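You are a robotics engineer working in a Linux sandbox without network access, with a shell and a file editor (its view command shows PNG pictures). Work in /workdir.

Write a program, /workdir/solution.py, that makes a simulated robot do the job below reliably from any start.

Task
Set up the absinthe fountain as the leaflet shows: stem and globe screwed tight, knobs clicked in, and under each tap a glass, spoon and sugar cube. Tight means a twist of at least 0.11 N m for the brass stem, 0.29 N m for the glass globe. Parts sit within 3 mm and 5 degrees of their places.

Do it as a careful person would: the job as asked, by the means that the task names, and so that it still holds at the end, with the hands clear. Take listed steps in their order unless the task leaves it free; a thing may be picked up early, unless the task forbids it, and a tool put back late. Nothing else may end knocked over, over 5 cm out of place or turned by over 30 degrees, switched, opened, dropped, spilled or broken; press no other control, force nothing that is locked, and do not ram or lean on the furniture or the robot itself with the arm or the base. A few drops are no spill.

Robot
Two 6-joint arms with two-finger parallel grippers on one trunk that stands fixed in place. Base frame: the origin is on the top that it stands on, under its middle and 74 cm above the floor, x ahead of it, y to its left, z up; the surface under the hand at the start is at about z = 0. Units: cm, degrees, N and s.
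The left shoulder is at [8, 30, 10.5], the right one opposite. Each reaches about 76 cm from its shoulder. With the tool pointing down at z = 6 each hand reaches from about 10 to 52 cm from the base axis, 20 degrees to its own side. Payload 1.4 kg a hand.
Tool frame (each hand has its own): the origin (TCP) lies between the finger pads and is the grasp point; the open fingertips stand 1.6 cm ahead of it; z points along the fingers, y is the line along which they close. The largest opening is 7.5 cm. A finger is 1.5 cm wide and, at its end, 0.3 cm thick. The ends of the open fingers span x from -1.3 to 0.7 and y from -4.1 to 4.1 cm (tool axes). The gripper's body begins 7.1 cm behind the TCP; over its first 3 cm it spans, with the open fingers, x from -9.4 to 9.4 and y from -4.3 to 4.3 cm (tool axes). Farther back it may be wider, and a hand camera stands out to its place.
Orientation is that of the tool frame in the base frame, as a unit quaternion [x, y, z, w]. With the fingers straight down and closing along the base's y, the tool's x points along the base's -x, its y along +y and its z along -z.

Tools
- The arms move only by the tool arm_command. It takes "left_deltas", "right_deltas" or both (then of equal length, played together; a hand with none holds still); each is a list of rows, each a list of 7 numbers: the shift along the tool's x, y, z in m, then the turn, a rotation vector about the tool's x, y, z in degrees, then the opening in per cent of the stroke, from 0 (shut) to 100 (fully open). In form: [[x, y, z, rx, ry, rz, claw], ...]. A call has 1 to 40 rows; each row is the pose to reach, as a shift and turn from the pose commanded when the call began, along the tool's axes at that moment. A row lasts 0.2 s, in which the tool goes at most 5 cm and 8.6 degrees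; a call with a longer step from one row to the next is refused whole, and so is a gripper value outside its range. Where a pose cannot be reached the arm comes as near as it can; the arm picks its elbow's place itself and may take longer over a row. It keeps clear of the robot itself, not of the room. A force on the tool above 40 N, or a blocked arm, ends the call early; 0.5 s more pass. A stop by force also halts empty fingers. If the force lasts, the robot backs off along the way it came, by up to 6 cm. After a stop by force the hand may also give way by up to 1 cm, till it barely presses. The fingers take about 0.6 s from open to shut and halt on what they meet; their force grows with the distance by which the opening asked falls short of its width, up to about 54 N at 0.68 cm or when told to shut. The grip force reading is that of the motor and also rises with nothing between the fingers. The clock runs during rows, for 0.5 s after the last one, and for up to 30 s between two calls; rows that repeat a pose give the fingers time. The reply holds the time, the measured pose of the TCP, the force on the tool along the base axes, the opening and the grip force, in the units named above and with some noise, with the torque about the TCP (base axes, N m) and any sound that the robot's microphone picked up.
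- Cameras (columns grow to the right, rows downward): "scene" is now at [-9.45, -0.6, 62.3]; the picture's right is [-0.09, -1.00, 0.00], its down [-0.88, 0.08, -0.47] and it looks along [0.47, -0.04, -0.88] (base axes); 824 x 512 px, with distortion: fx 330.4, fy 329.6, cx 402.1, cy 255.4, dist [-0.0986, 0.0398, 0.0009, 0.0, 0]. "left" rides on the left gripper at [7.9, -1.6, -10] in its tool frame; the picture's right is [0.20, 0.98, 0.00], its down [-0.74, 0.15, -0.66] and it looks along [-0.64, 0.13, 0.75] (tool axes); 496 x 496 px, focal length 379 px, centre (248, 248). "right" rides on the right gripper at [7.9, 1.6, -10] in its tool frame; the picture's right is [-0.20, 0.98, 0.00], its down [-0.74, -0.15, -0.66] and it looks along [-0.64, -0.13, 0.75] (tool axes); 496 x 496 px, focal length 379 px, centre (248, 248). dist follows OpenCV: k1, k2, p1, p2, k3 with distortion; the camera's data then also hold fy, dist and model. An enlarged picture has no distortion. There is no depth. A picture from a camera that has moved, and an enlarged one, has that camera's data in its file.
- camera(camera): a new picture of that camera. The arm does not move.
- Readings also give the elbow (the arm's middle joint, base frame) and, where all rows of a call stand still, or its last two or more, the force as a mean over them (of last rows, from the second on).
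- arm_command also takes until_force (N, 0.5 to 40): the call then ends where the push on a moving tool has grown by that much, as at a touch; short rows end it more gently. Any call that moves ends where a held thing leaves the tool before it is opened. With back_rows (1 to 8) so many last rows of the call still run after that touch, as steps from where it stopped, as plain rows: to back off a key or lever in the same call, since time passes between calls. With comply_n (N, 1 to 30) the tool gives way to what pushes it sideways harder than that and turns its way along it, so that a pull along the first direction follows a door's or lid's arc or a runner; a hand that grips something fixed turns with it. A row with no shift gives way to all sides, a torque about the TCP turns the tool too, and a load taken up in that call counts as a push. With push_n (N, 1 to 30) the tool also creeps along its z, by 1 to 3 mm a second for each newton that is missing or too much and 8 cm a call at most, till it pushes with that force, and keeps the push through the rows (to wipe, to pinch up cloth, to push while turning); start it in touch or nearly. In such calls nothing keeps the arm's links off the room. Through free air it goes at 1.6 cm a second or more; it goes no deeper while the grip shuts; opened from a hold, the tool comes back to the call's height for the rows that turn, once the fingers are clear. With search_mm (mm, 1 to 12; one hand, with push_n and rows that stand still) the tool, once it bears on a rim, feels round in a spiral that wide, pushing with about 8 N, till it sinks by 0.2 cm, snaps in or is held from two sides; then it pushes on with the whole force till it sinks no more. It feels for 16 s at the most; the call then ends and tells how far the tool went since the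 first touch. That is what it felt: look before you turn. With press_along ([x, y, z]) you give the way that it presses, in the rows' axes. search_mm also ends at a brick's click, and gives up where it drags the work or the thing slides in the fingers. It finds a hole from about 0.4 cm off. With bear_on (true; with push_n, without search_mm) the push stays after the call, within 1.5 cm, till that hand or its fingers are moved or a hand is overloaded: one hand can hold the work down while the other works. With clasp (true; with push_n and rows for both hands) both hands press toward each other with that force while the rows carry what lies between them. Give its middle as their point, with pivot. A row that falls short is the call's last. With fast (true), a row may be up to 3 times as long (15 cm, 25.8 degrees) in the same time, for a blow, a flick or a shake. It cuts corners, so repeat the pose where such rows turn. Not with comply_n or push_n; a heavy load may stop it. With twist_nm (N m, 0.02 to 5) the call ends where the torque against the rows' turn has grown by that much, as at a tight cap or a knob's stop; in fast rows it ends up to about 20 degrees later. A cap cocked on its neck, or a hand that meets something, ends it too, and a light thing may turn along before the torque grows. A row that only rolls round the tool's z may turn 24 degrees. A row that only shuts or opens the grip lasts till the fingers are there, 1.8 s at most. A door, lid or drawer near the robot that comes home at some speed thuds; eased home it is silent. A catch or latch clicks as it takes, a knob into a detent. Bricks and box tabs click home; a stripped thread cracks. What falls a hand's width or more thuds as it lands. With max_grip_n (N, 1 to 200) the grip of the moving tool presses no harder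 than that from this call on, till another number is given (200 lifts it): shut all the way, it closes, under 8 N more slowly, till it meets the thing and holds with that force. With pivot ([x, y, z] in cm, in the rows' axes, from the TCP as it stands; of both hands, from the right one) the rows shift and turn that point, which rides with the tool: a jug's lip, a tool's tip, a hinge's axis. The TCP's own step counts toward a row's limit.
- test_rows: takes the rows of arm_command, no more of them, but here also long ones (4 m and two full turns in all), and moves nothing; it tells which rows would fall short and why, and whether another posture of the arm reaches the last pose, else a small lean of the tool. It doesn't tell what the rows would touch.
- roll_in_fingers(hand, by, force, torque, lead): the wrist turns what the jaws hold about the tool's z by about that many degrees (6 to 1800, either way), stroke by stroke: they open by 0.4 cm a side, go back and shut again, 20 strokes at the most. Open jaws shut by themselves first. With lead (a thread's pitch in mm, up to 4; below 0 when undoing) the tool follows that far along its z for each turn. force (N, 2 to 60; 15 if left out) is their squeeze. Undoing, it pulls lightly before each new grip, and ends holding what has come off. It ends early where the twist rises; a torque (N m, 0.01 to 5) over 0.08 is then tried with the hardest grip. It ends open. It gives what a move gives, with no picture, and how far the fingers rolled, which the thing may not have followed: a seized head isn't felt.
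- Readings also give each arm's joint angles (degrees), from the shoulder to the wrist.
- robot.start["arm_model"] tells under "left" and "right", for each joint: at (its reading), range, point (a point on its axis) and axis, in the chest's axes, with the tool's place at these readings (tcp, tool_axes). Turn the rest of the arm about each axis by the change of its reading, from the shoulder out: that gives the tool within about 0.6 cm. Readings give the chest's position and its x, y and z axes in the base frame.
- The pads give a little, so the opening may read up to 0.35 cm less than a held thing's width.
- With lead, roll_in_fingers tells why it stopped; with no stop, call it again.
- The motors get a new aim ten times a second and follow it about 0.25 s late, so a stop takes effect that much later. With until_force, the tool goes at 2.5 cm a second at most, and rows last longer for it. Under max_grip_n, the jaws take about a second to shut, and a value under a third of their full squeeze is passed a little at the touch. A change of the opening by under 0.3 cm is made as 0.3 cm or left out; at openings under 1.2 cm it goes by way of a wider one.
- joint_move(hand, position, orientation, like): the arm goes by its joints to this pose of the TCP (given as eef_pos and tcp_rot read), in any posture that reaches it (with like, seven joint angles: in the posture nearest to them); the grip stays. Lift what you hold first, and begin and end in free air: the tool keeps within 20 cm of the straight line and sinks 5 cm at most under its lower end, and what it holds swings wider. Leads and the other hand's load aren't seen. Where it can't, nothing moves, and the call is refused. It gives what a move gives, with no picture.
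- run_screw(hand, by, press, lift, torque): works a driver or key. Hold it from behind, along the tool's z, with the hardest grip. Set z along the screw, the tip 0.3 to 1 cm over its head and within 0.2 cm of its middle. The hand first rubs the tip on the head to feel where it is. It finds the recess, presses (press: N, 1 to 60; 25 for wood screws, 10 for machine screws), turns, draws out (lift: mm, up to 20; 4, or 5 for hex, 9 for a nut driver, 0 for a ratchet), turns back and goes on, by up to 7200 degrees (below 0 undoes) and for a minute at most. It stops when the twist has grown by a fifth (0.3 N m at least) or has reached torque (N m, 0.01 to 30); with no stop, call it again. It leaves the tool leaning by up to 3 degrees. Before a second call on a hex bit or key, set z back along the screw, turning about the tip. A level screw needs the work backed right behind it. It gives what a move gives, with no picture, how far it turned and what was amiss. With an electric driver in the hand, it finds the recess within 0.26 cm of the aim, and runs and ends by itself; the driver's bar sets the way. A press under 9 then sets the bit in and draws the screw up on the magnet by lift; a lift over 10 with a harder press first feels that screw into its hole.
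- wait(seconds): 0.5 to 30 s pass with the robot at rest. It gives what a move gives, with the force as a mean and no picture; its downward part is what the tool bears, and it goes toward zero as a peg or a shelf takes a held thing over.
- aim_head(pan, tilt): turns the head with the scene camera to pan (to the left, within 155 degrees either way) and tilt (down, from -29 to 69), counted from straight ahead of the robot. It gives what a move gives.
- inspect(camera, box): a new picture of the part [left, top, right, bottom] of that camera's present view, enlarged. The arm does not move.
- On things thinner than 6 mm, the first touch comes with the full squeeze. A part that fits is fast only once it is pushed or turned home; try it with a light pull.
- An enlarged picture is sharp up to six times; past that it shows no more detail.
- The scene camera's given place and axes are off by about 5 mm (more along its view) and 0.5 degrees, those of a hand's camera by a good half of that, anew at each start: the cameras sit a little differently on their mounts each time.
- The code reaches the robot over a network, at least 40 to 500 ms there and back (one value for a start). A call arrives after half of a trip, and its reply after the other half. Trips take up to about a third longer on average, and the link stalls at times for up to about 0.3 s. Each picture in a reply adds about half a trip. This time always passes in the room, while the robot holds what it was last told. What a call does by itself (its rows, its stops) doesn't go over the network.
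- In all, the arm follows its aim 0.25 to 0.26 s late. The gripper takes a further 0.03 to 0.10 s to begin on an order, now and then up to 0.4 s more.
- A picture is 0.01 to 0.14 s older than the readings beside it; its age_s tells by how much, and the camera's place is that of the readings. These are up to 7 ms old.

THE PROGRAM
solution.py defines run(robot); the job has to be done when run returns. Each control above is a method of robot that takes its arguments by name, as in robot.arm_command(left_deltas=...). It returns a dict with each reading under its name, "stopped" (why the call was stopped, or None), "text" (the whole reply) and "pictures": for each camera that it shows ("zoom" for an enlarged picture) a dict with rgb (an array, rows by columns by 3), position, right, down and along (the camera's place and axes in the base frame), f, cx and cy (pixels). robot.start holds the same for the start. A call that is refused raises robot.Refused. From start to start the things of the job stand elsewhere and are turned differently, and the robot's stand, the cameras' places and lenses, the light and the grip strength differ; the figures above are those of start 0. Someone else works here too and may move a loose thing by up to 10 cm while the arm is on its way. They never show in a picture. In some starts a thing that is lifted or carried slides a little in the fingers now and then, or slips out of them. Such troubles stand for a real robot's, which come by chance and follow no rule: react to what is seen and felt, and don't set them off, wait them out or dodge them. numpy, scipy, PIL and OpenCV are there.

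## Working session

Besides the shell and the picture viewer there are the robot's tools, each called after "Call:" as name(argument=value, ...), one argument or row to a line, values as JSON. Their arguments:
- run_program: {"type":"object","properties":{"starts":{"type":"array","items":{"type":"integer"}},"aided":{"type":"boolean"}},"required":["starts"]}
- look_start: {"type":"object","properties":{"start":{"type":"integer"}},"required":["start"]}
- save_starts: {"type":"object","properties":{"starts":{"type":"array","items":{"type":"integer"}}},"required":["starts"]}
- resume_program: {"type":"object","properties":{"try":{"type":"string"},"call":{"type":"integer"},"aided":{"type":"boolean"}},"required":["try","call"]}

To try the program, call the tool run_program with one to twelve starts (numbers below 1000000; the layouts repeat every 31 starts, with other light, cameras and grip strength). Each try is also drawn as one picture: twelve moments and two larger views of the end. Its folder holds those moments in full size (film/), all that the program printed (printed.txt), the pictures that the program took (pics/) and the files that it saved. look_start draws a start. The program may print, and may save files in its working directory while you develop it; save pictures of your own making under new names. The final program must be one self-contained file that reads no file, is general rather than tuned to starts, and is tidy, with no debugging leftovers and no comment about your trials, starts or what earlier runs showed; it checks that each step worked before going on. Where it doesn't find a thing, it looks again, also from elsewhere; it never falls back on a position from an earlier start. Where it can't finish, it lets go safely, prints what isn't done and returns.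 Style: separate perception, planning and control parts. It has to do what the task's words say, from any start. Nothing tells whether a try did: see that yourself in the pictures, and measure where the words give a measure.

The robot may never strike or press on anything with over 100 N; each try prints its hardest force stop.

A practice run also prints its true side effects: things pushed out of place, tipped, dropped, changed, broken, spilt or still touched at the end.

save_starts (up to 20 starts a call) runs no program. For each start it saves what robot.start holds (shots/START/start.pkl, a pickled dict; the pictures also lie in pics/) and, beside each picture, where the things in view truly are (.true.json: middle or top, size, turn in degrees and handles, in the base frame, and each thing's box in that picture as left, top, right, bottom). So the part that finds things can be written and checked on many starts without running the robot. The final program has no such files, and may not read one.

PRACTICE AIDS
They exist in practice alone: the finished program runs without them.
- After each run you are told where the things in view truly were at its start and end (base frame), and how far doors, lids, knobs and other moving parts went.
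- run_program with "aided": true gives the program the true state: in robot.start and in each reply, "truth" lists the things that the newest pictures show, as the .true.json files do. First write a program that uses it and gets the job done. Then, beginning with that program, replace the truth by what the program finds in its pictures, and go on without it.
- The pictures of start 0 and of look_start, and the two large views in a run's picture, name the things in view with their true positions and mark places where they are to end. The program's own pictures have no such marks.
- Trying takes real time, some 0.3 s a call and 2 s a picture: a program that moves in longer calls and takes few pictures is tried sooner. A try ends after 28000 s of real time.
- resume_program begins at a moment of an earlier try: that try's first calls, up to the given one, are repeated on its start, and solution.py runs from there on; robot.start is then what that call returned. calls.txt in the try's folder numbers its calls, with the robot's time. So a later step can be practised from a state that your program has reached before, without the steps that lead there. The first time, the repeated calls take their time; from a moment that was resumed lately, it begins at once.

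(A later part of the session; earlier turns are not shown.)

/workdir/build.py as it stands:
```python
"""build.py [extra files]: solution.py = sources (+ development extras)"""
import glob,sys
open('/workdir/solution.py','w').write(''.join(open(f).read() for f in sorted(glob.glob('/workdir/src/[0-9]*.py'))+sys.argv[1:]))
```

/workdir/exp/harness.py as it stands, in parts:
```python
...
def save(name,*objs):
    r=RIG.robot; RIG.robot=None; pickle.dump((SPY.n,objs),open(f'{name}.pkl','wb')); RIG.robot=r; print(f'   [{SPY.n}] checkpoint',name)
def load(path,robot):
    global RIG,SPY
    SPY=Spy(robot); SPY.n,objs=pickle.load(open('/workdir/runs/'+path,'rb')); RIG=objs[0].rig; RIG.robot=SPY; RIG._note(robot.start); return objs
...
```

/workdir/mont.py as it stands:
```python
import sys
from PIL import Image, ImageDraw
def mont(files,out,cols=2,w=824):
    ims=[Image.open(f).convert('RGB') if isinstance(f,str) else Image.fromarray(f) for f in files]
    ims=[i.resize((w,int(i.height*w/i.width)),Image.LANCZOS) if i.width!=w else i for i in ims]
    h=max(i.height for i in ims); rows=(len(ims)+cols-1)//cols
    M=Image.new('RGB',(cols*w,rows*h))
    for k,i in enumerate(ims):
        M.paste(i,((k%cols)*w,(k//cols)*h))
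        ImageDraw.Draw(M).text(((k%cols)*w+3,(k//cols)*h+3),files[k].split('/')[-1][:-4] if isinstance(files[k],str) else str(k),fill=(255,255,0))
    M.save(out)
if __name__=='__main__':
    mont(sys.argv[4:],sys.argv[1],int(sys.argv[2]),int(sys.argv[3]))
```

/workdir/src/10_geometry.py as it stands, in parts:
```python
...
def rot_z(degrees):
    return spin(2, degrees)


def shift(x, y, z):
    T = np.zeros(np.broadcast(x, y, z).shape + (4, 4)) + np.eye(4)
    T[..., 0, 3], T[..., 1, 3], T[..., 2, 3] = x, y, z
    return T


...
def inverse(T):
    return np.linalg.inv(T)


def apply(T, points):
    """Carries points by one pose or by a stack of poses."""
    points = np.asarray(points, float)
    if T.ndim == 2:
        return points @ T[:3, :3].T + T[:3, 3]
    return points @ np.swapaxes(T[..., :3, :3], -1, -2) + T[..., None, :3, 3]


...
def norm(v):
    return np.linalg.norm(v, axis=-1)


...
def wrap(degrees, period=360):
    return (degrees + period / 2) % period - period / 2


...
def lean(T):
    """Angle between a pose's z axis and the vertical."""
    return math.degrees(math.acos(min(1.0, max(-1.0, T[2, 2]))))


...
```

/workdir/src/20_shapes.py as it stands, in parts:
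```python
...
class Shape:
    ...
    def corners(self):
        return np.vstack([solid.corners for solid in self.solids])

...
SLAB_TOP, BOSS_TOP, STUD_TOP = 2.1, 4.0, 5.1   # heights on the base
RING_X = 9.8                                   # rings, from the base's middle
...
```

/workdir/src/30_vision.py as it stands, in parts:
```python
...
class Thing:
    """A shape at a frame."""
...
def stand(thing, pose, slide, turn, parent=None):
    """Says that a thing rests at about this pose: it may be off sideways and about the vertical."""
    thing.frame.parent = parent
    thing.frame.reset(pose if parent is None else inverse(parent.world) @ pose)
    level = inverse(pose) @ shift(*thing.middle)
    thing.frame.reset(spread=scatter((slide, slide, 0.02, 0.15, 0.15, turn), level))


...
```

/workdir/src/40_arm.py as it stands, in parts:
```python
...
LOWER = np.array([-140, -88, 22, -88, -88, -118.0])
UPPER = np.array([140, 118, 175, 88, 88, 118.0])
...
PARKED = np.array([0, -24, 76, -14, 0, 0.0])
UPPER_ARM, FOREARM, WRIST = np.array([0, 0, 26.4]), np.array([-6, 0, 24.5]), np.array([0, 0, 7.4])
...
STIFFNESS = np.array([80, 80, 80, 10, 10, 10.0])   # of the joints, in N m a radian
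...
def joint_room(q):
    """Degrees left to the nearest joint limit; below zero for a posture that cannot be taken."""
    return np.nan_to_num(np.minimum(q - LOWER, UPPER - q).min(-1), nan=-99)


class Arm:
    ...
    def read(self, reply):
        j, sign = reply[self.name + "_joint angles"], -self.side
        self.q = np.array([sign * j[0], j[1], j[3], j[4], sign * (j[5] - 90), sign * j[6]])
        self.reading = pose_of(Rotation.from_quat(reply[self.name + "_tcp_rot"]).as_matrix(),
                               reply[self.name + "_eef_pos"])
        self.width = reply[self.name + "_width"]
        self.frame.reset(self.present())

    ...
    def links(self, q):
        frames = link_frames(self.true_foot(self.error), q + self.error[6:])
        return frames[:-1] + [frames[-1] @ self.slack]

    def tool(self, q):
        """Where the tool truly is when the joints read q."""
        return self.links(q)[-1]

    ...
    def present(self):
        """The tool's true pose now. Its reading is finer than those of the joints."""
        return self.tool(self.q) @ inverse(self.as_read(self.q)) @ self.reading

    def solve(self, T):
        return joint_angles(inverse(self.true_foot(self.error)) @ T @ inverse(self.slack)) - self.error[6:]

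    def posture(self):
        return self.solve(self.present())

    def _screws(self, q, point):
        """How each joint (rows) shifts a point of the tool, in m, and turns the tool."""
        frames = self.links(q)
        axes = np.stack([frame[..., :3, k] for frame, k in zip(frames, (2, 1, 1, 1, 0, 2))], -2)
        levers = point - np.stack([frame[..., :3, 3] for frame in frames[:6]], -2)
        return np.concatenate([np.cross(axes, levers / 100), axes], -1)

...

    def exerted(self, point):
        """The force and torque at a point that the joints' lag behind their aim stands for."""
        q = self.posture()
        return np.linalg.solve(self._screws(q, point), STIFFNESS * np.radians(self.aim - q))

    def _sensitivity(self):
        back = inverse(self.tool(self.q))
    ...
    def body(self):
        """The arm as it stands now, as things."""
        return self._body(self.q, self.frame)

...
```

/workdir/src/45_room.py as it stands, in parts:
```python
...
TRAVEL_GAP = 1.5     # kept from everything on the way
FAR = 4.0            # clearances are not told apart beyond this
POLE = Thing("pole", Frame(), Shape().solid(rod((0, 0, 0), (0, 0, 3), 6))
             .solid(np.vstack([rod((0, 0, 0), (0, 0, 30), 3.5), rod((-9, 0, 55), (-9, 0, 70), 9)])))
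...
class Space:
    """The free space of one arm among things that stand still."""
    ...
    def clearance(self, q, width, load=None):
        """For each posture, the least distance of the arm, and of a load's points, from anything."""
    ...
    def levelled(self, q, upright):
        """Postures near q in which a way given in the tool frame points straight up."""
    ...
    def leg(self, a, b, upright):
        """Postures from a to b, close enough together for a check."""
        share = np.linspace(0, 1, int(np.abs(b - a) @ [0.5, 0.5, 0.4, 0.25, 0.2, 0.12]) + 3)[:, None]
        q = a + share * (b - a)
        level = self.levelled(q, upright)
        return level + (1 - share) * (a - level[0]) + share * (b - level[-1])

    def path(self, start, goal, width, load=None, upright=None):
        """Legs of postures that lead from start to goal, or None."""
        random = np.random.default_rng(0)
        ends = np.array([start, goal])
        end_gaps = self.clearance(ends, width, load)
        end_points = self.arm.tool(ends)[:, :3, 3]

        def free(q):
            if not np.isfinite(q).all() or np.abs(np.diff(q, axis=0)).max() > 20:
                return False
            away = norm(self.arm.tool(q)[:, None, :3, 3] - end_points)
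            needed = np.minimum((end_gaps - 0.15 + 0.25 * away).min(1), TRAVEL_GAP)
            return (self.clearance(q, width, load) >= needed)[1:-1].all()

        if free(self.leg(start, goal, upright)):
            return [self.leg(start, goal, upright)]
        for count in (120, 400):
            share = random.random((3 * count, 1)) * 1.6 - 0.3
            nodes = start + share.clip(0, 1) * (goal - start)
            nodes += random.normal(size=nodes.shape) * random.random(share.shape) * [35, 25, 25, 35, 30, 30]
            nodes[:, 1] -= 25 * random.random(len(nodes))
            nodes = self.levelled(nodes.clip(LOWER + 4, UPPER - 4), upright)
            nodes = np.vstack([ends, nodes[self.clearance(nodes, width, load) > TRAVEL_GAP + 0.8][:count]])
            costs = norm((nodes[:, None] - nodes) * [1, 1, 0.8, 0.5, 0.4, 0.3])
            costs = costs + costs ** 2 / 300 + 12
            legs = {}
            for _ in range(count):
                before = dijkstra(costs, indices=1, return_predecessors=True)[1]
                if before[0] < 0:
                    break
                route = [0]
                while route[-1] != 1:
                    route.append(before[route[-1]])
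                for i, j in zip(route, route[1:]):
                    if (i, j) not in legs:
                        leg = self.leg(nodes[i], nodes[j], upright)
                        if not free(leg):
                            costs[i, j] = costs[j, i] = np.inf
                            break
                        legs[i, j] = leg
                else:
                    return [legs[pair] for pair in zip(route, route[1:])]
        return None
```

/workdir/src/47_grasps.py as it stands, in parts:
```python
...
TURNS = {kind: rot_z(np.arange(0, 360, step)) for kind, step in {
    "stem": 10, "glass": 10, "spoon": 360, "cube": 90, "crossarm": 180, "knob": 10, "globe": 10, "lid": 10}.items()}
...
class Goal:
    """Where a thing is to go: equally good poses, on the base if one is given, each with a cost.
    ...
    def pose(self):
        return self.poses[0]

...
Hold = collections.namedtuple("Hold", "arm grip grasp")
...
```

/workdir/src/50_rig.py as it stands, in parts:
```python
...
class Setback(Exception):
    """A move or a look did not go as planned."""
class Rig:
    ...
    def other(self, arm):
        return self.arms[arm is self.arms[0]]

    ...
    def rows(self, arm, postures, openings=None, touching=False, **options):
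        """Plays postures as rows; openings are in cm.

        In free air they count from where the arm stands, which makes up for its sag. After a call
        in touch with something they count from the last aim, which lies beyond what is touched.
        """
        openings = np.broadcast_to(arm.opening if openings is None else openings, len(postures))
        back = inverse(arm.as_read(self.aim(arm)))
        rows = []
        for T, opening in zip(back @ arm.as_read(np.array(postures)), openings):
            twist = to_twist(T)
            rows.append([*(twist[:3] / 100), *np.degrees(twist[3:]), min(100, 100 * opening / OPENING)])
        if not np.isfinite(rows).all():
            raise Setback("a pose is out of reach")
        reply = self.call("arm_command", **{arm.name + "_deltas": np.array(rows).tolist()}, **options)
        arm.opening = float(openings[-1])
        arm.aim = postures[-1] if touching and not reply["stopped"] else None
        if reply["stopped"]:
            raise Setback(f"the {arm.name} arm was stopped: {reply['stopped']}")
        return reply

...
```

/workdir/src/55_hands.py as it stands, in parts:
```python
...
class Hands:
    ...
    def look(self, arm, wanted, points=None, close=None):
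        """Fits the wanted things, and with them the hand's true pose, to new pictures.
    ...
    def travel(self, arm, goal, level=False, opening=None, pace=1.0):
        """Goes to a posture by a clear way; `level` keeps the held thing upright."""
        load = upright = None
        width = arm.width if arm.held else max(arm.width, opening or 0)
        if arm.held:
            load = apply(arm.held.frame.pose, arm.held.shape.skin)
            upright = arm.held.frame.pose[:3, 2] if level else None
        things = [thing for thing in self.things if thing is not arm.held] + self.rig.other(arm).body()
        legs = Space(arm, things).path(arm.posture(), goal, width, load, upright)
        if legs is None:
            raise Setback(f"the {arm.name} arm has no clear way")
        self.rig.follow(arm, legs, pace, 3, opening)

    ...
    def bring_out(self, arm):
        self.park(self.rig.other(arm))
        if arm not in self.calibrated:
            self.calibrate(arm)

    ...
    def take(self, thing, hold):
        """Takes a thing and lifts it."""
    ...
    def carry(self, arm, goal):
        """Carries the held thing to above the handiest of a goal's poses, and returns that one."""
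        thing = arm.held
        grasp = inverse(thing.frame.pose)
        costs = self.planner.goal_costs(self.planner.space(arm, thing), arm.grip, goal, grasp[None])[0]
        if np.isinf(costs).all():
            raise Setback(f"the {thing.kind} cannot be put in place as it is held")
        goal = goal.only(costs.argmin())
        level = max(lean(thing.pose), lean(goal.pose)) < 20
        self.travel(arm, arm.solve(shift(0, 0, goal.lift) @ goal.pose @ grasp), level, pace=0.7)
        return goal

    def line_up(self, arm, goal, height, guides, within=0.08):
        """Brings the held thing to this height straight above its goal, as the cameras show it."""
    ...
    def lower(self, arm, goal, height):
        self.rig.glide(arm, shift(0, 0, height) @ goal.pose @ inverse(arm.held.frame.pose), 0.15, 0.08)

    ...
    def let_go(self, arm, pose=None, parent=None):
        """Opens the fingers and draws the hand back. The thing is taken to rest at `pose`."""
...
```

View /workdir/pics/m0.png

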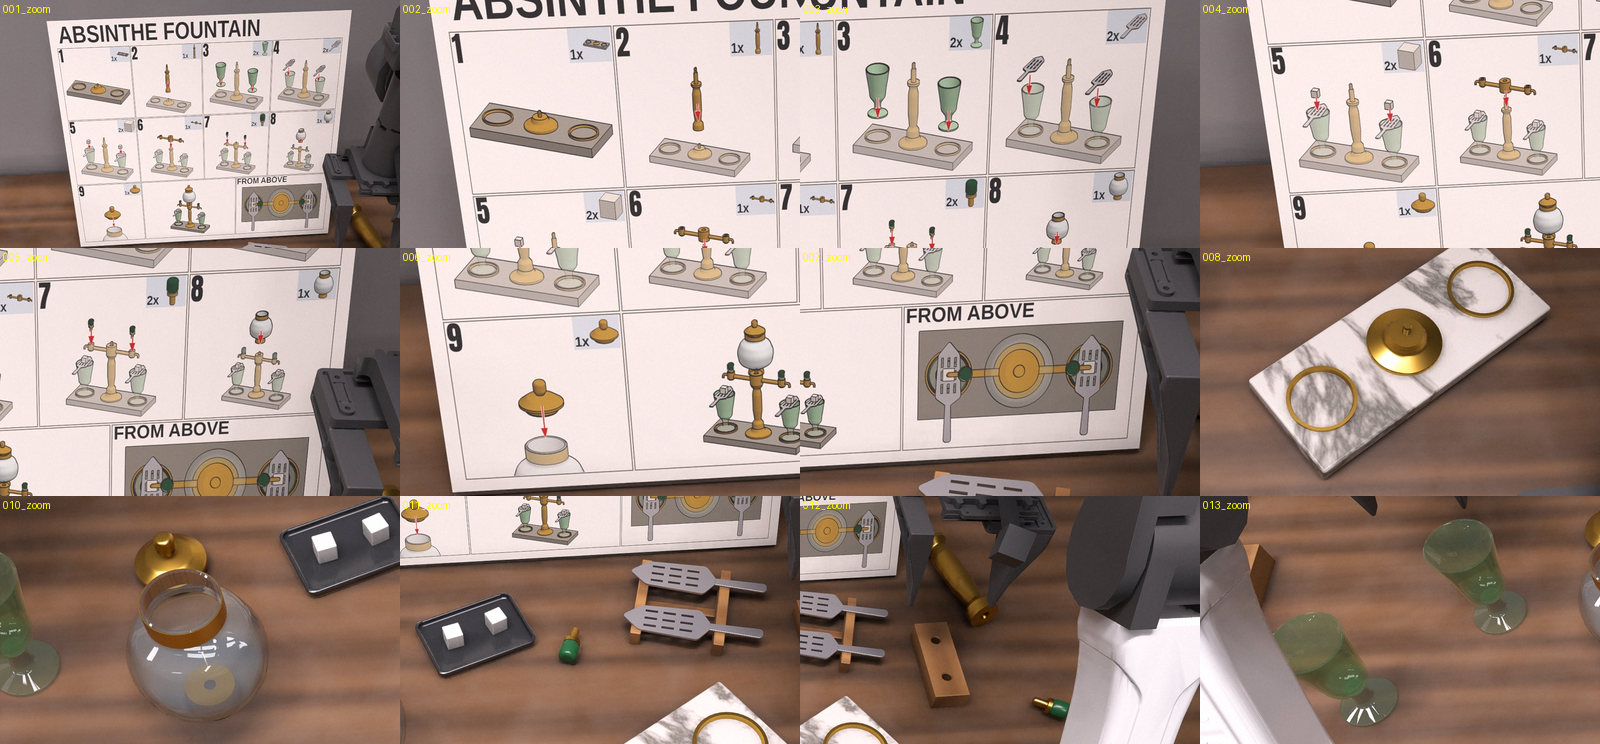

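```bash
cd /workdir && python -c "
from PIL import Image
im=Image.open('runs/001_start0/pics/007_zoom.png'); print(im.size)
im.crop((220,120,700,430)).resize((1440,930),Image.BICUBIC).save('pics/a.png')"
```

```text
(824, 511)
```

View /workdir/pics/a.png

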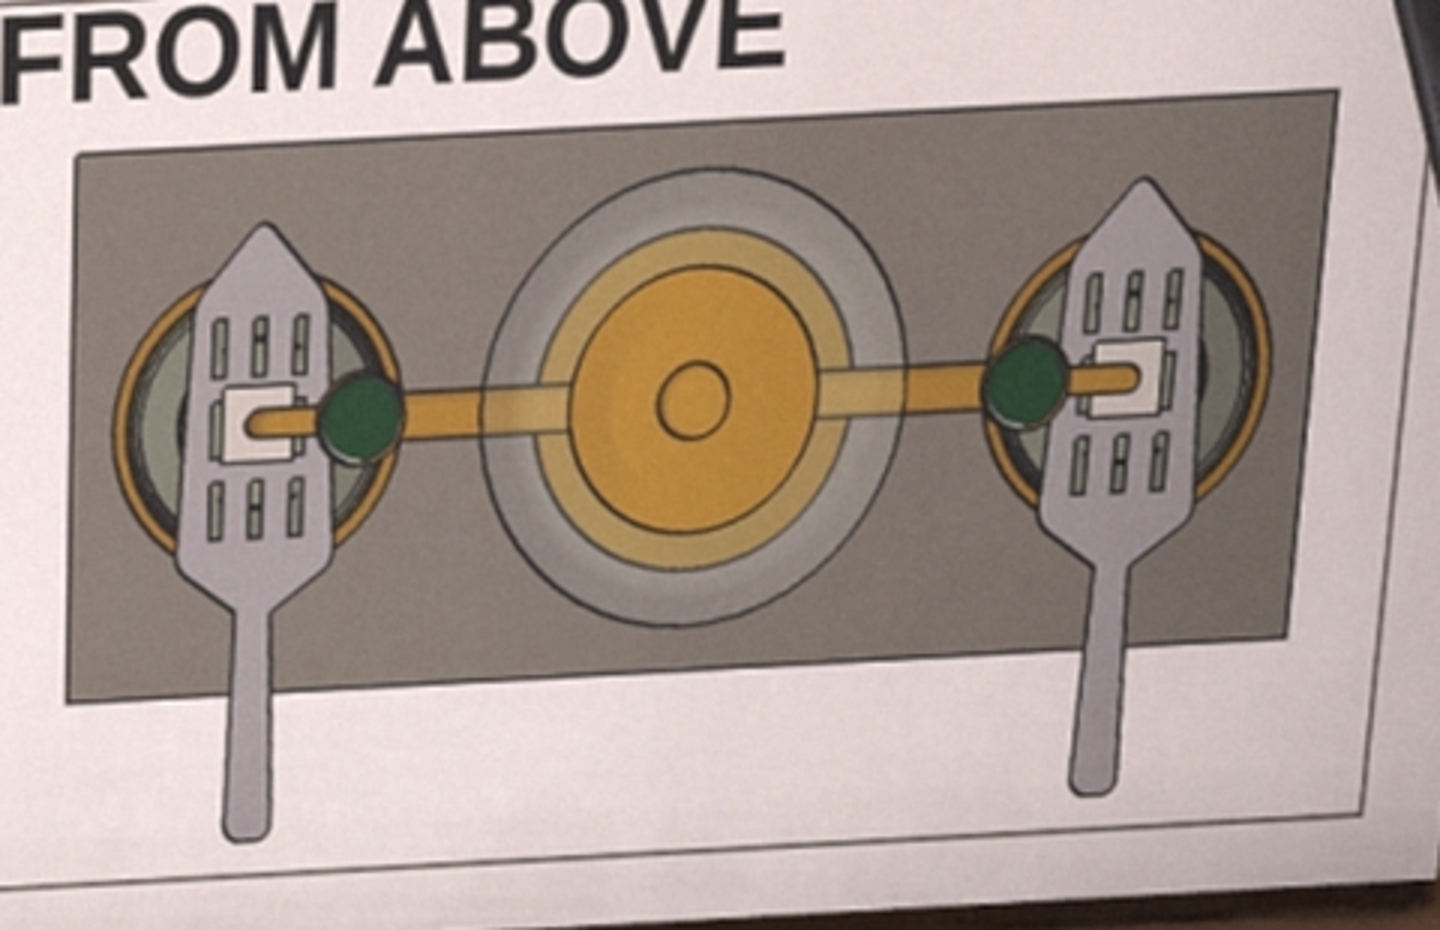

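```bash
cd /workdir && cat >> src/55_hands.py <<'EOF'

    def set_down(self, arm, goal, height=0.03):
        """Lowers the held thing onto its goal and lets go."""
        guides = [self.base] if goal.base else []
        self.line_up(arm, goal, 0.7, guides, 0.08 if goal.base else 0.4)
        self.lower(arm, goal, height)
        self.let_go(arm, goal.pose, goal.base and goal.base.frame)

    def bring(self, thing, goal):
        """Carries a thing to above its goal, setting it down and taking it anew where that is needed."""
        for _ in range(8):
            route = self.planner.route(thing, goal)
            if route is None:
                break
            arm = route.hold.arm
            fresh = arm not in self.calibrated
            self.bring_out(arm)
            if fresh:
                continue
            self.take(thing, route.hold)
            route = self.planner.route(thing, goal, held=Hold(arm, arm.grip, inverse(thing.frame.pose)))
            if route is None:
                break
            where = self.carry(arm, route.first_stop)
            if route.first_stop is goal:
                return arm, where
            self.set_down(arm, where)
        raise Setback(f"no way was found to bring the {thing.kind} to its place")
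EOF
cat > exp/e11.py <<'EOF'
def pick(H,kind,goal):
    c=[(r.cost,i,t) for i,t in enumerate(H.things) if t.kind==kind and t.frame.parent is None for r in [H.planner.route(t,goal)] if r]
    return min(c)[2]
def rel(H,name):
    SPY.camera(camera='scene'); b=[t for t in SPY.truth if 'marble' in t['name']][0]; B=inverse(shift(*b['centre'][:2],0)@rot_z(b['yaw']))
    return b['centre'],b['yaw'],[(apply(B,t['centre']).round(2),round(wrap(t['yaw']-b['yaw']),1),t['tilt']) for t in SPY.truth if name in t['name'] and norm(apply(B,t['centre'])[:2])<14]
def run(robot):
    H,arm,stem,g,hold,span=load('022_start3/a.pkl',robot)
    arm=hold.arm; H.let_go(arm); stand(stem,H.base.pose@shift(0,0,4),.02,.1,H.base.frame); stand(H.base,H.base.pose,.2,1); H.look(arm,[H.base,stem],H.base.corners())
    for kind,z,lift,name in(('glass',SLAB_TOP,2,'absinthe glass'),('spoon',12.1,1.5,'slotted'),('cube',12.3,1.5,'cube')):
        for x in(-1,1):
            goal=Goal(shift(x*RING_X,0,z)@TURNS[kind],H.base,lift); th=pick(H,kind,goal); n=SPY.n
            arm,g=H.bring(th,goal); H.set_down(arm,g); print(kind,arm.name,n,SPY.n,SPY.last['time_s'],rel(H,name)); save(f'{kind}{x}',H)
EOF
python build.py exp/harness.py exp/e11.py
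```

```text
(no output)
```

Call:
resume_program(
  try="022_start3",
  call=143,
  aided=true,
)

```text
start 3: the program crashed; ended at 412 s after 83 calls; force stops 0; side effects: fountain spoon0 is still touched; picture: runs/023_start3/film.png
truly, at the start (base frame, cm): marble base middle [32.7, -6.1, 2.6], turned -89.0 degrees; brass crossarm middle [34.8, -46.6, 1.5], turned 7.0 degrees; brass lid middle [36.7, 31.8, 1.9], turned 31.0 degrees; absinthe glass middle [25.1, 15.1, 5.0], turned 17.0 degrees; slotted spoon middle [42.9, -18.2, 1.7], turned 5.0 degrees; sugar cube middle [44.8, -0.2, 1.2], turned -83.0 degrees; absinthe glass middle [25.8, 34.2, 5.0], turned 7.0 degrees; slotted spoon middle [48.7, -17.7, 1.7], turned 5.0 degrees; sugar cube middle [45.8, -4.5, 1.2], turned -73.0 degrees; brass stem middle [22.6, -20.9, 1.5], turned 87.0 degrees; green tap knob middle [15.5, -10.3, 0.9], turned -121.0 degrees; green tap knob middle [26.3, -35.9, 0.9], turned -55.0 degrees; glass globe middle [45.7, 15.4, 5.6], turned 15.0 degrees; small wooden block middle [40.5, -31.5, 1.0], turned 0.0 degrees; spoon rest middle [45.7, -16.6, 0.8], turned -85.0 degrees; pick block middle [33.5, 51.0, 1.3], turned 0.0 degrees
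truly, at the end (base frame, cm): marble base middle [32.5, -6.0, 2.6], turned -90.0 degrees; brass lid middle [36.7, 31.8, 1.9], turned 31.0 degrees; absinthe glass middle [32.6, 3.8, 7.1], turned 9.0 degrees; slotted spoon middle [42.9, -18.2, 4.1], turned 5.0 degrees; sugar cube middle [44.8, -0.2, 1.2], turned -83.0 degrees; absinthe glass middle [32.5, -15.8, 7.1], turned -43.0 degrees; slotted spoon middle [48.7, -17.7, 1.7], turned 5.0 degrees; sugar cube middle [45.8, -4.5, 1.2], turned -73.0 degrees; brass stem middle [32.5, -6.0, 12.2], turned -140.0 degrees; green tap knob middle [15.5, -10.3, 0.9], turned -121.0 degrees; green tap knob middle [26.3, -35.9, 0.9], turned -55.0 degrees; glass globe middle [45.7, 15.4, 5.6], turned 15.0 degrees; spoon rest middle [45.7, -16.6, 0.8], turned -85.0 degrees; small wooden block middle [40.5, -31.5, 1.0], turned 0.0 degrees; sugar dish middle [45.3, -2.3, 0.4], turned -78.0 degrees; fountain leaflet middle [63.9, -7.4, 13.3], turned -92.0 degrees
glass right 148 184 343.4 ([32.5, -6.0, 2.6], -90.0, [(array([-9.8,  0.1,  7.1]), 99.0, 0)])
   [185] checkpoint glass-1
glass left 185 213 389.5 ([32.5, -6.0, 2.6], -90.0, [(array([-9.8,  0.1,  7.1]), 99.0, 0), (array([9.8, 0. , 7.1]), 47.0, 0)])
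   [214] checkpoint glass1
Traceback (most recent call last):
  File "solution.py", line 1803, in run
    arm,g=H.bring(th,goal); H.set_down(arm,g); print(kind,arm.name,n,SPY.n,SPY.last['time_s'],rel(H,name)); save(f'{kind}{x}',H)
          ~~~~~~~^^^^^^^^^
  File "solution.py", line 1707, in bring
    where = self.carry(arm, route.first_stop)
  File "solution.py", line 1634, in carry
    self.travel(arm, arm.solve(shift(0, 0, goal.lift) @ goal.pose @ grasp), level, pace=0.7)
    ~~~~~~~~~~~^^^^^^^^^^^^^^^^^^^^^^^^^^^^^^^^^^^^^^^^^^^^^^^^^^^^^^^^^^^^^^^^^^^^^^^^^^^^^
  File "solution.py", line 1588, in travel
    raise Setback(f"the {arm.name} arm has no clear way")
sol.Setback: the right arm has no clear way
```

```bash
cd /workdir && cat >> exp/harness.py <<'EOF'
def pick(H,kind,goal):
    c=[(r.cost,i,t) for i,t in enumerate(H.things) if t.kind==kind and t.frame.parent is None for r in [H.planner.route(t,goal)] if r]
    return min(c)[2]
def rel(H,name):
    SPY.camera(camera='scene'); b=[t for t in SPY.truth if 'marble' in t['name']][0]; B=inverse(shift(*b['centre'][:2],0)@rot_z(b['yaw']))
    return b['centre'],b['yaw'],[(apply(B,t['centre']).round(2).tolist(),round(wrap(t['yaw']-b['yaw']),1),t['tilt']) for t in SPY.truth if name in t['name'] and norm(apply(B,t['centre'])[:2])<14]
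def run(robot):
    try: main(robot)
    except Exception as e:
        tb=e.__traceback__; loc={}; H=None
        while tb:
            f=tb.tb_frame; print('  at',f.f_code.co_name,tb.tb_lineno); tb=tb.tb_next
            v={k:x for k,x in f.f_locals.items() if isinstance(x,(np.ndarray,Thing,Goal,Arm,Hands,float,int,bool))}; loc[f.f_code.co_name]=v
            H=next((x for x in v.values() if isinstance(x,Hands)),H)
        print('FAILED',repr(e)); save('crash',H,loc)
EOF
cat >> dev.py <<'EOF'
import types; _m=types.ModuleType('sol'); sys.modules['sol']=_m
for _n,_v in list(globals().items()):
    if isinstance(_v,type): setattr(_m,_v.__name__,_v)
def crash(run,name='crash'): return pickle.load(open(f'/workdir/runs/{run}/{name}.pkl','rb'))[1]
EOF
cat > exp/e11.py <<'EOF'
def main(robot):
    H,=load('023_start3/glass1.pkl',robot)
    for kind,z,lift,name in(('spoon',12.1,1.5,'slotted'),('cube',12.3,1.5,'cube')):
        for x in(-1,1):
            goal=Goal(shift(x*RING_X,0,z)@TURNS[kind],H.base,lift); th=pick(H,kind,goal); n=SPY.n
            arm,g=H.bring(th,goal); H.set_down(arm,g); print(kind,arm.name,n,SPY.n,SPY.last['time_s'],rel(H,name)); save(f'{kind}{x}',H)
EOF
python build.py exp/harness.py exp/e11.py; tail -22 runs/023_start3/fits.txt; tail -3 runs/023_start3/calls.txt | cut -c1-150
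```

```text
   [148] fit 0.5s base 0.76/0.83 moved 0.25,1.4; stem 0.00/0.86 moved 0.26,1.4; tool [ 0.03  0.01 -0.03 -0.05  0.   -0.01]
   [152] fit 0.5s glass 0.67/0.75 moved 0.06,0.5; tool [ 0.05  0.07  0.27  0.26  0.37 -0.08]
   [159] fit 0.5s glass 0.73/0.76 moved 0.08,0.6; tool [-0.02  0.12  0.07  0.13  0.37 -0.05]
   [162] fit 0.8s base 0.80/0.79 moved 0.02,0.1; glass 0.76/0.68 moved 0.21,1.1; tool [-0.09  0.08  0.03 -0.21  0.03 -0.24]
   [169] fit 0.8s base 0.79/0.78 moved 0.01,0.0; glass 0.76/0.76 moved 0.10,0.9; tool [-0.07 -0.02 -0.02 -0.02  0.2  -0.01]
   [176] fit 0.8s base 0.78/0.78 moved 0.00,0.0; glass 0.76/0.77 moved 0.12,0.4; tool [-0.06  0.07  0.04 -0.    0.24 -0.12]
   [180] fit 0.8s base 0.79/0.78 moved 0.00,0.0; glass 0.77/0.76 moved 0.07,0.2; tool [-0.08  0.09  0.01 -0.01  0.21 -0.15]
   [189] fit 0.4s glass 0.71/0.75 moved 0.14,1.8; tool [-0.03  0.08  0.14  0.31  0.28 -0.25]
   [196] fit 0.4s glass 0.78/0.77 moved 0.11,0.6; tool [ 0.    0.    0.03  0.19 -0.1  -0.14]
   [199] fit 0.8s base 0.75/0.82 moved 0.01,0.0; glass 0.73/0.73 moved 0.15,0.2; tool [ 0.17 -0.12  0.05 -0.08 -0.11  0.03]
   [206] fit 0.8s base 0.74/0.80 moved 0.01,0.0; glass 0.73/0.76 moved 0.15,0.3; tool [ 0.06 -0.05  0.09 -0.19 -0.08  0.06]
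   [218] fit 0.4s spoon 0.78/0.70 moved 0.07,0.5; tool [-0.   -0.13 -0.    0.15 -0.08  0.29]
   [226] fit 0.4s spoon 0.78/0.57 moved 0.07,0.5; tool [-0.08 -0.04  0.    0.    0.08 -0.04]
224 412.1 s arm_command
225 412.1 s inspect
226 412.2 s camera
```

Call:
resume_program(
  try="023_start3",
  call=214,
  aided=true,
)

```text
start 3: the program ran to its end; ended at 414 s after 14 calls; force stops 0; side effects: fountain spoon0 is still touched; picture: runs/024_start3/film.png
truly, at the start (base frame, cm): marble base middle [32.7, -6.1, 2.6], turned -89.0 degrees; brass crossarm middle [34.8, -46.6, 1.5], turned 7.0 degrees; brass lid middle [36.7, 31.8, 1.9], turned 31.0 degrees; absinthe glass middle [25.1, 15.1, 5.0], turned 17.0 degrees; slotted spoon middle [42.9, -18.2, 1.7], turned 5.0 degrees; sugar cube middle [44.8, -0.2, 1.2], turned -83.0 degrees; absinthe glass middle [25.8, 34.2, 5.0], turned 7.0 degrees; slotted spoon middle [48.7, -17.7, 1.7], turned 5.0 degrees; sugar cube middle [45.8, -4.5, 1.2], turned -73.0 degrees; brass stem middle [22.6, -20.9, 1.5], turned 87.0 degrees; green tap knob middle [15.5, -10.3, 0.9], turned -121.0 degrees; green tap knob middle [26.3, -35.9, 0.9], turned -55.0 degrees; glass globe middle [45.7, 15.4, 5.6], turned 15.0 degrees; small wooden block middle [40.5, -31.5, 1.0], turned 0.0 degrees; spoon rest middle [45.7, -16.6, 0.8], turned -85.0 degrees; pick block middle [33.5, 51.0, 1.3], turned 0.0 degrees
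truly, at the end (base frame, cm): marble base middle [32.5, -6.0, 2.6], turned -90.0 degrees; brass crossarm middle [34.8, -46.6, 1.5], turned 7.0 degrees; brass lid middle [36.7, 31.8, 1.9], turned 31.0 degrees; absinthe glass middle [32.6, 3.8, 7.1], turned 9.0 degrees; slotted spoon middle [42.8, -18.2, 3.8], turned 5.0 degrees; sugar cube middle [44.8, -0.2, 1.2], turned -83.0 degrees; absinthe glass middle [32.5, -15.8, 7.1], turned -43.0 degrees; slotted spoon middle [48.7, -17.7, 1.7], turned 5.0 degrees; sugar cube middle [45.8, -4.5, 1.2], turned -73.0 degrees; brass stem middle [32.5, -6.0, 12.2], turned -140.0 degrees; green tap knob middle [15.5, -10.3, 0.9], turned -121.0 degrees; green tap knob middle [26.3, -35.9, 0.9], turned -55.0 degrees; glass globe middle [45.7, 15.4, 5.6], turned 15.0 degrees; spoon rest middle [45.7, -16.6, 0.8], turned -85.0 degrees; small wooden block middle [40.5, -31.5, 1.0], turned 0.0 degrees; sugar dish middle [45.3, -2.3, 0.4], turned -78.0 degrees
  at run 1798
  at main 1811
  at bring 1707
  at carry 1634
  at travel 1588
FAILED Setback('the right arm has no clear way')
   [228] checkpoint crash
```

```bash
cd /workdir && cat > exp/d1.py <<'EOF'
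from dev import *
H,L=crash(sys.argv[1]); t=L['travel']; arm=t['arm']
things=[th for th in H.things if th is not arm.held]+H.rig.other(arm).body()
S=Space(arm,things); a,b=arm.posture(),t['goal']; load=t.get('load'); up=t.get('upright')
print(a,b,S.clearance([a,b],t['width'],load),up,arm.tool(b)[:3,3],arm.tool(a)[:3,3])
q=S.leg(a,b,up); print(np.column_stack([q,S.clearance(q,t['width'],load),arm.tool(q)[:,:3,3]])[::3])
EOF
PYTHONPATH=$PYTHONPATH:exp:. python exp/d1.py 024_start3
```

```text
[ 11.71  22.33  94.34  58.88 -13.13 -79.9 ] [59.55 23.93 69.13 76.74  7.97 62.91] [1.75 1.5 ] [-0.2   0.01 -0.98] [25.51  3.92 14.49] [ 43.03 -22.84   4.58]
[[ 11.71  22.33  94.34  58.88 -13.13 -79.9    1.75  43.03 -22.84   4.58]
 [ 13.62  21.41  94.48  58.36 -12.99 -73.38   1.87  42.53 -21.67   5.08]
 [ 15.6   20.49  94.58  57.88 -12.7  -66.76   2.07  41.98 -20.46   5.59]
 [ 17.65  19.61  94.62  57.46 -12.26 -60.05   1.49  41.39 -19.22   6.1 ]
 [ 19.78  18.78  94.58  57.12 -11.67 -53.27   1.16  40.75 -17.96   6.62]
 [ 21.97  18.01  94.43  56.87 -10.93 -46.42   1.    40.07 -16.67   7.13]
 [ 24.23  17.33  94.18  56.74 -10.05 -39.51   1.3   39.35 -15.37   7.65]
 [ 26.55  16.75  93.8   56.74  -9.03 -32.56   1.06  38.59 -14.04   8.16]
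 [ 28.92  16.29  93.27  56.9   -7.89 -25.57   1.08  37.79 -12.7    8.67]
 [ 31.34  15.95  92.58  57.22  -6.66 -18.55   0.09  36.95 -11.34   9.16]
 [ 33.79  15.76  91.73  57.73  -5.33 -11.52  -0.7   36.08  -9.98   9.65]
 [ 36.27  15.72  90.69  58.44  -3.95  -4.48  -1.36  35.19  -8.62  10.13]
 [ 38.76  15.84  89.46  59.36  -2.53   2.56  -1.4   34.26  -7.26  10.6 ]
 [ 41.26  16.12  88.03  60.49  -1.09   9.61  -1.41  33.32  -5.9   11.06]
 [ 43.75  16.57  86.39  61.85   0.34  16.64  -1.74  32.35  -4.55  11.52]
 [ 46.23  17.19  84.52  63.43   1.73  23.66  -0.87  31.36  -3.21  11.96]
 [ 48.68  17.98  82.42  65.24   3.06  30.66  -1.1   30.35  -1.89  12.41]
 [ 51.09  18.94  80.07  67.28   4.32  37.63  -0.18  29.33  -0.59  12.85]
 [ 53.47  20.07  77.47  69.55   5.48  44.58   0.31  28.3    0.68  13.29]
 [ 55.79  21.37  74.59  72.05   6.52  51.49   0.75  27.26   1.92  13.73]
 [ 58.06  22.85  71.42  74.79   7.44  58.36   1.2   26.21   3.13  14.18]]
```

```bash
cd /workdir && python - <<'EOF'
s=open('src/45_room.py').read()
i=s.index('    def path(self')
s=s[:i]+'''    def path(self, start, goal, width, load=None, upright=None):
        """Legs of postures that lead from start to goal, or None. Two trees grow till they meet."""
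        random, ends = np.random.default_rng(0), np.array([start, goal])
        end_gaps, end_points = self.clearance(ends, width, load), self.arm.tool(ends)[:, :3, 3]

        def stretch(a, b):
            """The free beginning of the leg from a to b, and whether that is all of it."""
            q = self.leg(a, b, upright)
            away = norm(self.arm.tool(q)[:, None, :3, 3] - end_points)
            needed = np.minimum((end_gaps - 0.15 + 0.25 * away).min(1), TRAVEL_GAP)
            free = (self.clearance(q[1:], width, load) >= needed[1:]) & (np.abs(np.diff(q, axis=0)).max(1) < 20)
            return (q, True) if free.all() else (q[:free.argmin() + 1], False)

        def nearest(tree, q):
            return tree[norm((np.array([branch[-1] for branch in tree]) - q) * EFFORT).argmin()]

        if stretch(start, goal)[1]:
            return [self.leg(start, goal, upright)]
        trees, routes = ([[start]], [[goal]]), []
        for turn in range(900):
            if len(routes) >= (4 if turn < 150 else 1):
                break
            tree, other = trees[turn % 2], trees[1 - turn % 2]
            targets = start + (random.random((12, 1)) * 1.6 - 0.3).clip(0, 1) * (goal - start)
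            targets += random.normal(size=(12, 6)) * random.random((12, 1)) * [35, 25, 25, 35, 30, 30]
            targets[:, 1] -= 25 * random.random(12)
            targets = self.levelled(targets.clip(LOWER + 4, UPPER - 4), upright)
            target = targets[(self.clearance(targets, width, load) > TRAVEL_GAP + 1).argmax()]
            if not np.isfinite(target).all():
                continue
            branch = nearest(tree, target)
            q, whole = stretch(branch[-1], target)
            if not whole and (len(q) < 5 or not stretch(branch[-1], target := q[len(q) * 2 // 3])[1]):
                continue
            tree.append(branch + [target])
            for facing in (other[0], nearest(other, target)):
                if stretch(target, facing[-1])[1]:
                    routes.append((tree[-1] + facing[::-1])[::-1 if turn % 2 else 1])
                    break
        for route in routes:
            for i in range(len(route)):
                j = next((j for j in range(len(route) - 1, i + 1, -1) if stretch(route[i], route[j])[1]), i + 1)
                del route[i + 1:j]
        best = min(routes, key=lambda r: (norm(np.diff(r, axis=0) * EFFORT) + 12).sum(), default=None)
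        return best and [self.leg(a, b, upright) for a, b in zip(best, best[1:])]
'''
s=s.replace('''        share = np.linspace(0, 1, int(np.abs(b - a) @ [0.5, 0.5, 0.4, 0.25, 0.2, 0.12]) + 3)[:, None]''','''        share = np.linspace(0, 1, int(np.abs(b - a) @ EFFORT) + 3)[:, None]''')
s=s.replace('''POLE = Thing(''','''EFFORT = np.array([0.5, 0.5, 0.4, 0.25, 0.2, 0.12])   # cm that a degree of each joint may move the hand
POLE = Thing(''')
s=s.replace("* EFFORT) + 12)","* EFFORT) + 6)")
open('src/45_room.py','w').write(s)
EOF
cat >> exp/d1.py <<'EOF'
for u in (up,None):
    t0=time.time(); p=S.path(a,b,t['width'],load,u); print(time.time()-t0, p and [(l[-1].round(),arm.tool(l[-1])[:3,3].round(),round(S.clearance(l,t['width'],load).min(),1)) for l in p])
EOF
sed -i 's/^q=S.leg.*$//' exp/d1.py
PYTHONPATH=$PYTHONPATH:exp:. python exp/d1.py 024_start3
```

```text
[ 11.71  22.33  94.34  58.88 -13.13 -79.9 ] [59.55 23.93 69.13 76.74  7.97 62.91] [1.75 1.5 ] [-0.2   0.01 -0.98] [25.51  3.92 14.49] [ 43.03 -22.84   4.58]
2.594154119491577 [(array([38., 34., 48., 86.,  7., 51.]), array([39., -3., 17.]), np.float64(1.8)), (array([56., 16., 76., 76.,  7., 52.]), array([26., -0., 16.]), np.float64(1.8)), (array([60., 24., 69., 77.,  8., 63.]), array([26.,  4., 14.]), np.float64(1.5))]
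0.5188484191894531 [(array([ 48.,  -2.,  80.,  37., -19., -42.]), array([34.,  5., 34.]), np.float64(1.8)), (array([60., 24., 69., 77.,  8., 63.]), array([26.,  4., 14.]), np.float64(1.5))]
```

```bash
cd /workdir && python - <<'EOF'
s=open('src/55_hands.py').read()
s=s.replace('''        level = max(lean(thing.pose), lean(goal.pose)) < 20
''','''        level = thing.kind == "glass" and lean(thing.pose) < 20
''')
s=s.replace('''        legs = Space(arm, things).path(arm.posture(), goal, width, load, upright)
''','''        search = functools.partial(Space(arm, things).path, arm.posture(), goal, width, load)
        legs = search(upright) or (search() if level else None)
''')
s=s.replace('''`level` keeps the held thing upright."""''','''`level` keeps the held thing upright where it can."""''')
open('src/55_hands.py','w').write(s)
EOF
python build.py exp/harness.py exp/e11.py
```

```text
(no output)
```

Call:
resume_program(
  try="023_start3",
  call=214,
  aided=true,
)

```text
start 3: the program ran to its end; ended at 396 s after 1 calls; force stops 0; side effects: none; picture: runs/025_start3/film.png
truly, at the start (base frame, cm): marble base middle [32.7, -6.1, 2.6], turned -89.0 degrees; brass crossarm middle [34.8, -46.6, 1.5], turned 7.0 degrees; brass lid middle [36.7, 31.8, 1.9], turned 31.0 degrees; absinthe glass middle [25.1, 15.1, 5.0], turned 17.0 degrees; slotted spoon middle [42.9, -18.2, 1.7], turned 5.0 degrees; sugar cube middle [44.8, -0.2, 1.2], turned -83.0 degrees; absinthe glass middle [25.8, 34.2, 5.0], turned 7.0 degrees; slotted spoon middle [48.7, -17.7, 1.7], turned 5.0 degrees; sugar cube middle [45.8, -4.5, 1.2], turned -73.0 degrees; brass stem middle [22.6, -20.9, 1.5], turned 87.0 degrees; green tap knob middle [15.5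, -10.3, 0.9], turned -121.0 degrees; green tap knob middle [26.3, -35.9, 0.9], turned -55.0 degrees; glass globe middle [45.7, 15.4, 5.6], turned 15.0 degrees; small wooden block middle [40.5, -31.5, 1.0], turned 0.0 degrees; spoon rest middle [45.7, -16.6, 0.8], turned -85.0 degrees; pick block middle [33.5, 51.0, 1.3], turned 0.0 degrees
truly, at the end (base frame, cm): marble base middle [32.5, -6.0, 2.6], turned -90.0 degrees; brass crossarm middle [34.8, -46.6, 1.5], turned 7.0 degrees; brass lid middle [36.7, 31.8, 1.9], turned 31.0 degrees; absinthe glass middle [32.6, 3.8, 7.1], turned 9.0 degrees; slotted spoon middle [42.9, -18.2, 1.7], turned 5.0 degrees; sugar cube middle [44.8, -0.2, 1.2], turned -83.0 degrees; absinthe glass middle [32.5, -15.8, 7.1], turned -43.0 degrees; slotted spoon middle [48.7, -17.7, 1.7], turned 5.0 degrees; sugar cube middle [45.8, -4.5, 1.2], turned -73.0 degrees; brass stem middle [32.5, -6.0, 12.2], turned -140.0 degrees; green tap knob middle [15.5, -10.3, 0.9], turned -121.0 degrees; green tap knob middle [26.3, -35.9, 0.9], turned -55.0 degrees; glass globe middle [45.7, 15.4, 5.6], turned 15.0 degrees
   [215] NOTE ["left hand out of reach, approached as far as the arm can: row 25 (row 25: the arm can't take that pose from this posture; short by 0.6 cm and 1.0 degrees)"]
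  r = _umath_linalg.det(a, signature=signature)
  at run 1802
  at main 1815
  at bring 1704
  at bring_out 1600
  at park 1597
  at travel 1593
  at follow 1424
  at rows 1383
  at to_twist 80
  at scipy.spatial.transform._rotation.Rotation.from_matrix 1159
  at svd 1862
  at _raise_linalgerror_svd_nonconvergence 172
FAILED LinAlgError('SVD did not converge')
   [215] checkpoint crash
```

```bash
cd /workdir && cat > exp/d2.py <<'EOF'
from dev import *
H,L=crash(sys.argv[1]); t=L['travel']; arm=t['arm']
print(arm.q,arm.posture(),arm.present()[:3,3],arm.links(arm.q)[4][:3,3]-arm.foot[:3,3])
H0,=crash('023_start3','glass1'); arm=H0.rig.arms[0]
S=Space(arm,H0.things+H0.rig.other(arm).body()); a,b=arm.posture(),PARKED
for l in S.path(a,b,arm.width): print(np.column_stack([l,arm.tool(l)[:,:3,3],norm((arm.links(l)[4][:,:3,3]-arm.foot[:3,3])[:,:2])])[::6])
EOF
PYTHONPATH=$PYTHONPATH:exp:. python exp/d2.py 025_start3
```

```text
[-109.6  -21.3   50.4  -18.7  -35.    10. ] [-109.37     nan     nan     nan  -34.92    9.74] [10.93 18.84 79.27] [-1.82 -1.32 56.26]
[[-68.06  46.06  36.34  74.99 -30.39 -52.88  29.79 -15.38  14.64  47.35]
 [-63.8   42.63  37.71  69.79 -29.76 -52.03  33.54 -14.8   17.61  46.71]
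 [-59.55  39.21  39.08  64.6  -29.12 -51.19  37.2  -13.69  20.86  45.92]
 [-55.29  35.79  40.45  59.4  -28.48 -50.34  40.69 -12.06  24.34  44.95]
 [-51.04  32.37  41.82  54.2  -27.84 -49.5   43.92  -9.91  28.03  43.82]
 [-46.78  28.94  43.18  49.01 -27.2  -48.65  46.78  -7.25  31.9   42.52]
 [-42.53  25.52  44.55  43.81 -26.57 -47.8   49.19  -4.13  35.91  41.03]
 [-38.27  22.1   45.92  38.62 -25.93 -46.96  51.05  -0.62  40.01  39.37]
 [-34.01  18.68  47.29  33.42 -25.29 -46.11  52.31   3.22  44.16  37.53]
 [-29.76  15.26  48.66  28.23 -24.65 -45.26  52.88   7.3   48.3   35.52]
 [-25.5   11.83  50.03  23.03 -24.01 -44.42  52.74  11.5   52.4   33.34]
 [-21.25   8.41  51.4   17.83 -23.37 -43.57  51.85  15.71  56.39  31.  ]
 [-16.99   4.99  52.77  12.64 -22.74 -42.72  50.21  19.82  60.24  28.51]
 [-12.74   1.57  54.14   7.44 -22.1  -41.88  47.85  23.71  63.88  25.89]
 [ -8.48  -1.86  55.51   2.25 -21.46 -41.03  44.79  27.25  67.28  23.14]
 [ -4.23  -5.28  56.88  -2.95 -20.82 -40.18  41.1   30.34  70.39  20.28]
 [  0.03  -8.7   58.25  -8.14 -20.18 -39.34  36.86  32.88  73.16  17.33]
 [  4.29 -12.12  59.62 -13.34 -19.55 -38.49  32.17  34.78  75.56  14.31]
 [  8.54 -15.55  60.99 -18.53 -18.91 -37.64  27.15  35.97  77.56  11.23]
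 [ 12.8  -18.97  62.36 -23.73 -18.27 -36.8   21.92  36.41  79.13   8.11]
 [ 17.05 -22.39  63.73 -28.93 -17.63 -35.95  16.62  36.06  80.24   4.99]]
[[ 19.89 -24.67  64.64 -32.39 -17.21 -35.39  13.12  35.4   80.72   2.92]
 [ 15.77 -24.53  66.99 -28.58 -13.65 -28.06  17.35  35.26  79.31   4.69]
 [ 11.66 -24.39  69.34 -24.78 -10.09 -20.74  21.37  34.55  77.54   6.44]
 [  7.54 -24.25  71.69 -20.98  -6.53 -13.42  25.07  33.29  75.44   8.15]
 [  3.43 -24.12  74.04 -17.17  -2.97  -6.1   28.39  31.53  73.06   9.8 ]]
```

```bash
cd /workdir && python - <<'EOF'
s=open('src/40_arm.py').read()
s=s.replace('''    """Degrees left to the nearest joint limit; below zero for a posture that cannot be taken."""
    return np.nan_to_num(np.minimum(q - LOWER, UPPER - q).min(-1), nan=-99)
''','''    """Degrees left to a joint's limit, or till the wrist is over the arm's foot; below zero past that."""
    pitches = np.radians(np.cumsum(q[..., 1:4], -1))
    links = np.array([UPPER_ARM, FOREARM, WRIST])
    out = 2 + np.sin(pitches) @ links[:, 2] + np.cos(pitches) @ links[:, 0]
    return np.nan_to_num(np.minimum(np.minimum(q - LOWER, UPPER - q).min(-1), 2 * (out - 8.5)), nan=-99)
''')
s=s.replace('''        return self.solve(self.present())
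''','''        q = self.solve(self.present())
        return q if np.isfinite(q).all() else self.q
''')
s=s.replace('''    def exerted(self, point):
        """The force and torque at a point that the joints' lag behind their aim stands for."""
        q = self.posture()
        return np.linalg.solve(self._screws(q, point), STIFFNESS * np.radians(self.aim - q))

''','')
open('src/40_arm.py','w').write(s)
s=open('src/50_rig.py').read()
s=s.replace('''        openings = np.broadcast_to(arm.opening''','''        if not np.isfinite(postures).all():
            raise Setback("a pose is out of reach")
        openings = np.broadcast_to(arm.opening''')
s=s.replace('''        if not np.isfinite(rows).all():
            raise Setback("a pose is out of reach")
''','')
open('src/50_rig.py','w').write(s)
EOF
python build.py exp/harness.py exp/e11.py
```

```text
(no output)
```

Call:
resume_program(
  try="023_start3",
  call=214,
  aided=true,
)

```text
start 3: the program ran to its end; ended at 471 s after 65 calls; force stops 0; side effects: fountain spoon0 is still touched; picture: runs/026_start3/film.png
truly, at the start (base frame, cm): marble base middle [32.7, -6.1, 2.6], turned -89.0 degrees; brass crossarm middle [34.8, -46.6, 1.5], turned 7.0 degrees; brass lid middle [36.7, 31.8, 1.9], turned 31.0 degrees; absinthe glass middle [25.1, 15.1, 5.0], turned 17.0 degrees; slotted spoon middle [42.9, -18.2, 1.7], turned 5.0 degrees; sugar cube middle [44.8, -0.2, 1.2], turned -83.0 degrees; absinthe glass middle [25.8, 34.2, 5.0], turned 7.0 degrees; slotted spoon middle [48.7, -17.7, 1.7], turned 5.0 degrees; sugar cube middle [45.8, -4.5, 1.2], turned -73.0 degrees; brass stem middle [22.6, -20.9, 1.5], turned 87.0 degrees; green tap knob middle [15.5, -10.3, 0.9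], turned -121.0 degrees; green tap knob middle [26.3, -35.9, 0.9], turned -55.0 degrees; glass globe middle [45.7, 15.4, 5.6], turned 15.0 degrees; small wooden block middle [40.5, -31.5, 1.0], turned 0.0 degrees; spoon rest middle [45.7, -16.6, 0.8], turned -85.0 degrees; pick block middle [33.5, 51.0, 1.3], turned 0.0 degrees
truly, at the end (base frame, cm): marble base middle [32.5, -6.0, 2.6], turned -90.0 degrees; brass crossarm middle [34.8, -46.6, 1.5], turned 7.0 degrees; brass lid middle [36.7, 31.8, 1.9], turned 31.0 degrees; absinthe glass middle [32.5, 3.8, 7.1], turned 9.0 degrees; slotted spoon middle [29.7, 3.2, 15.2], turned -97.0 degrees; sugar cube middle [44.8, -0.2, 1.2], turned -83.0 degrees; absinthe glass middle [32.5, -15.8, 7.1], turned -43.0 degrees; slotted spoon middle [48.7, -17.7, 1.7], turned 5.0 degrees; sugar cube middle [45.8, -4.5, 1.2], turned -73.0 degrees; brass stem middle [32.5, -6.0, 12.2], turned -140.0 degrees; green tap knob middle [15.5, -10.3, 0.9], turned -121.0 degrees; glass globe middle [45.7, 15.4, 5.6], turned 15.0 degrees; sugar dish middle [45.3, -2.3, 0.4], turned -78.0 degrees; spoon rest middle [45.7, -16.6, 0.8], turned -85.0 degrees; fountain leaflet middle [63.9, -7.4, 13.3], turned -92.0 degrees; small wooden block middle [40.5, -31.5, 1.0], turned 0.0 degrees
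  at run 1801
  at main 1814
  at set_down 1691
  at line_up 1645
  at look_in_hand 1576
FAILED Setback('the spoon is not seen in the hand')
   [279] checkpoint crash
```

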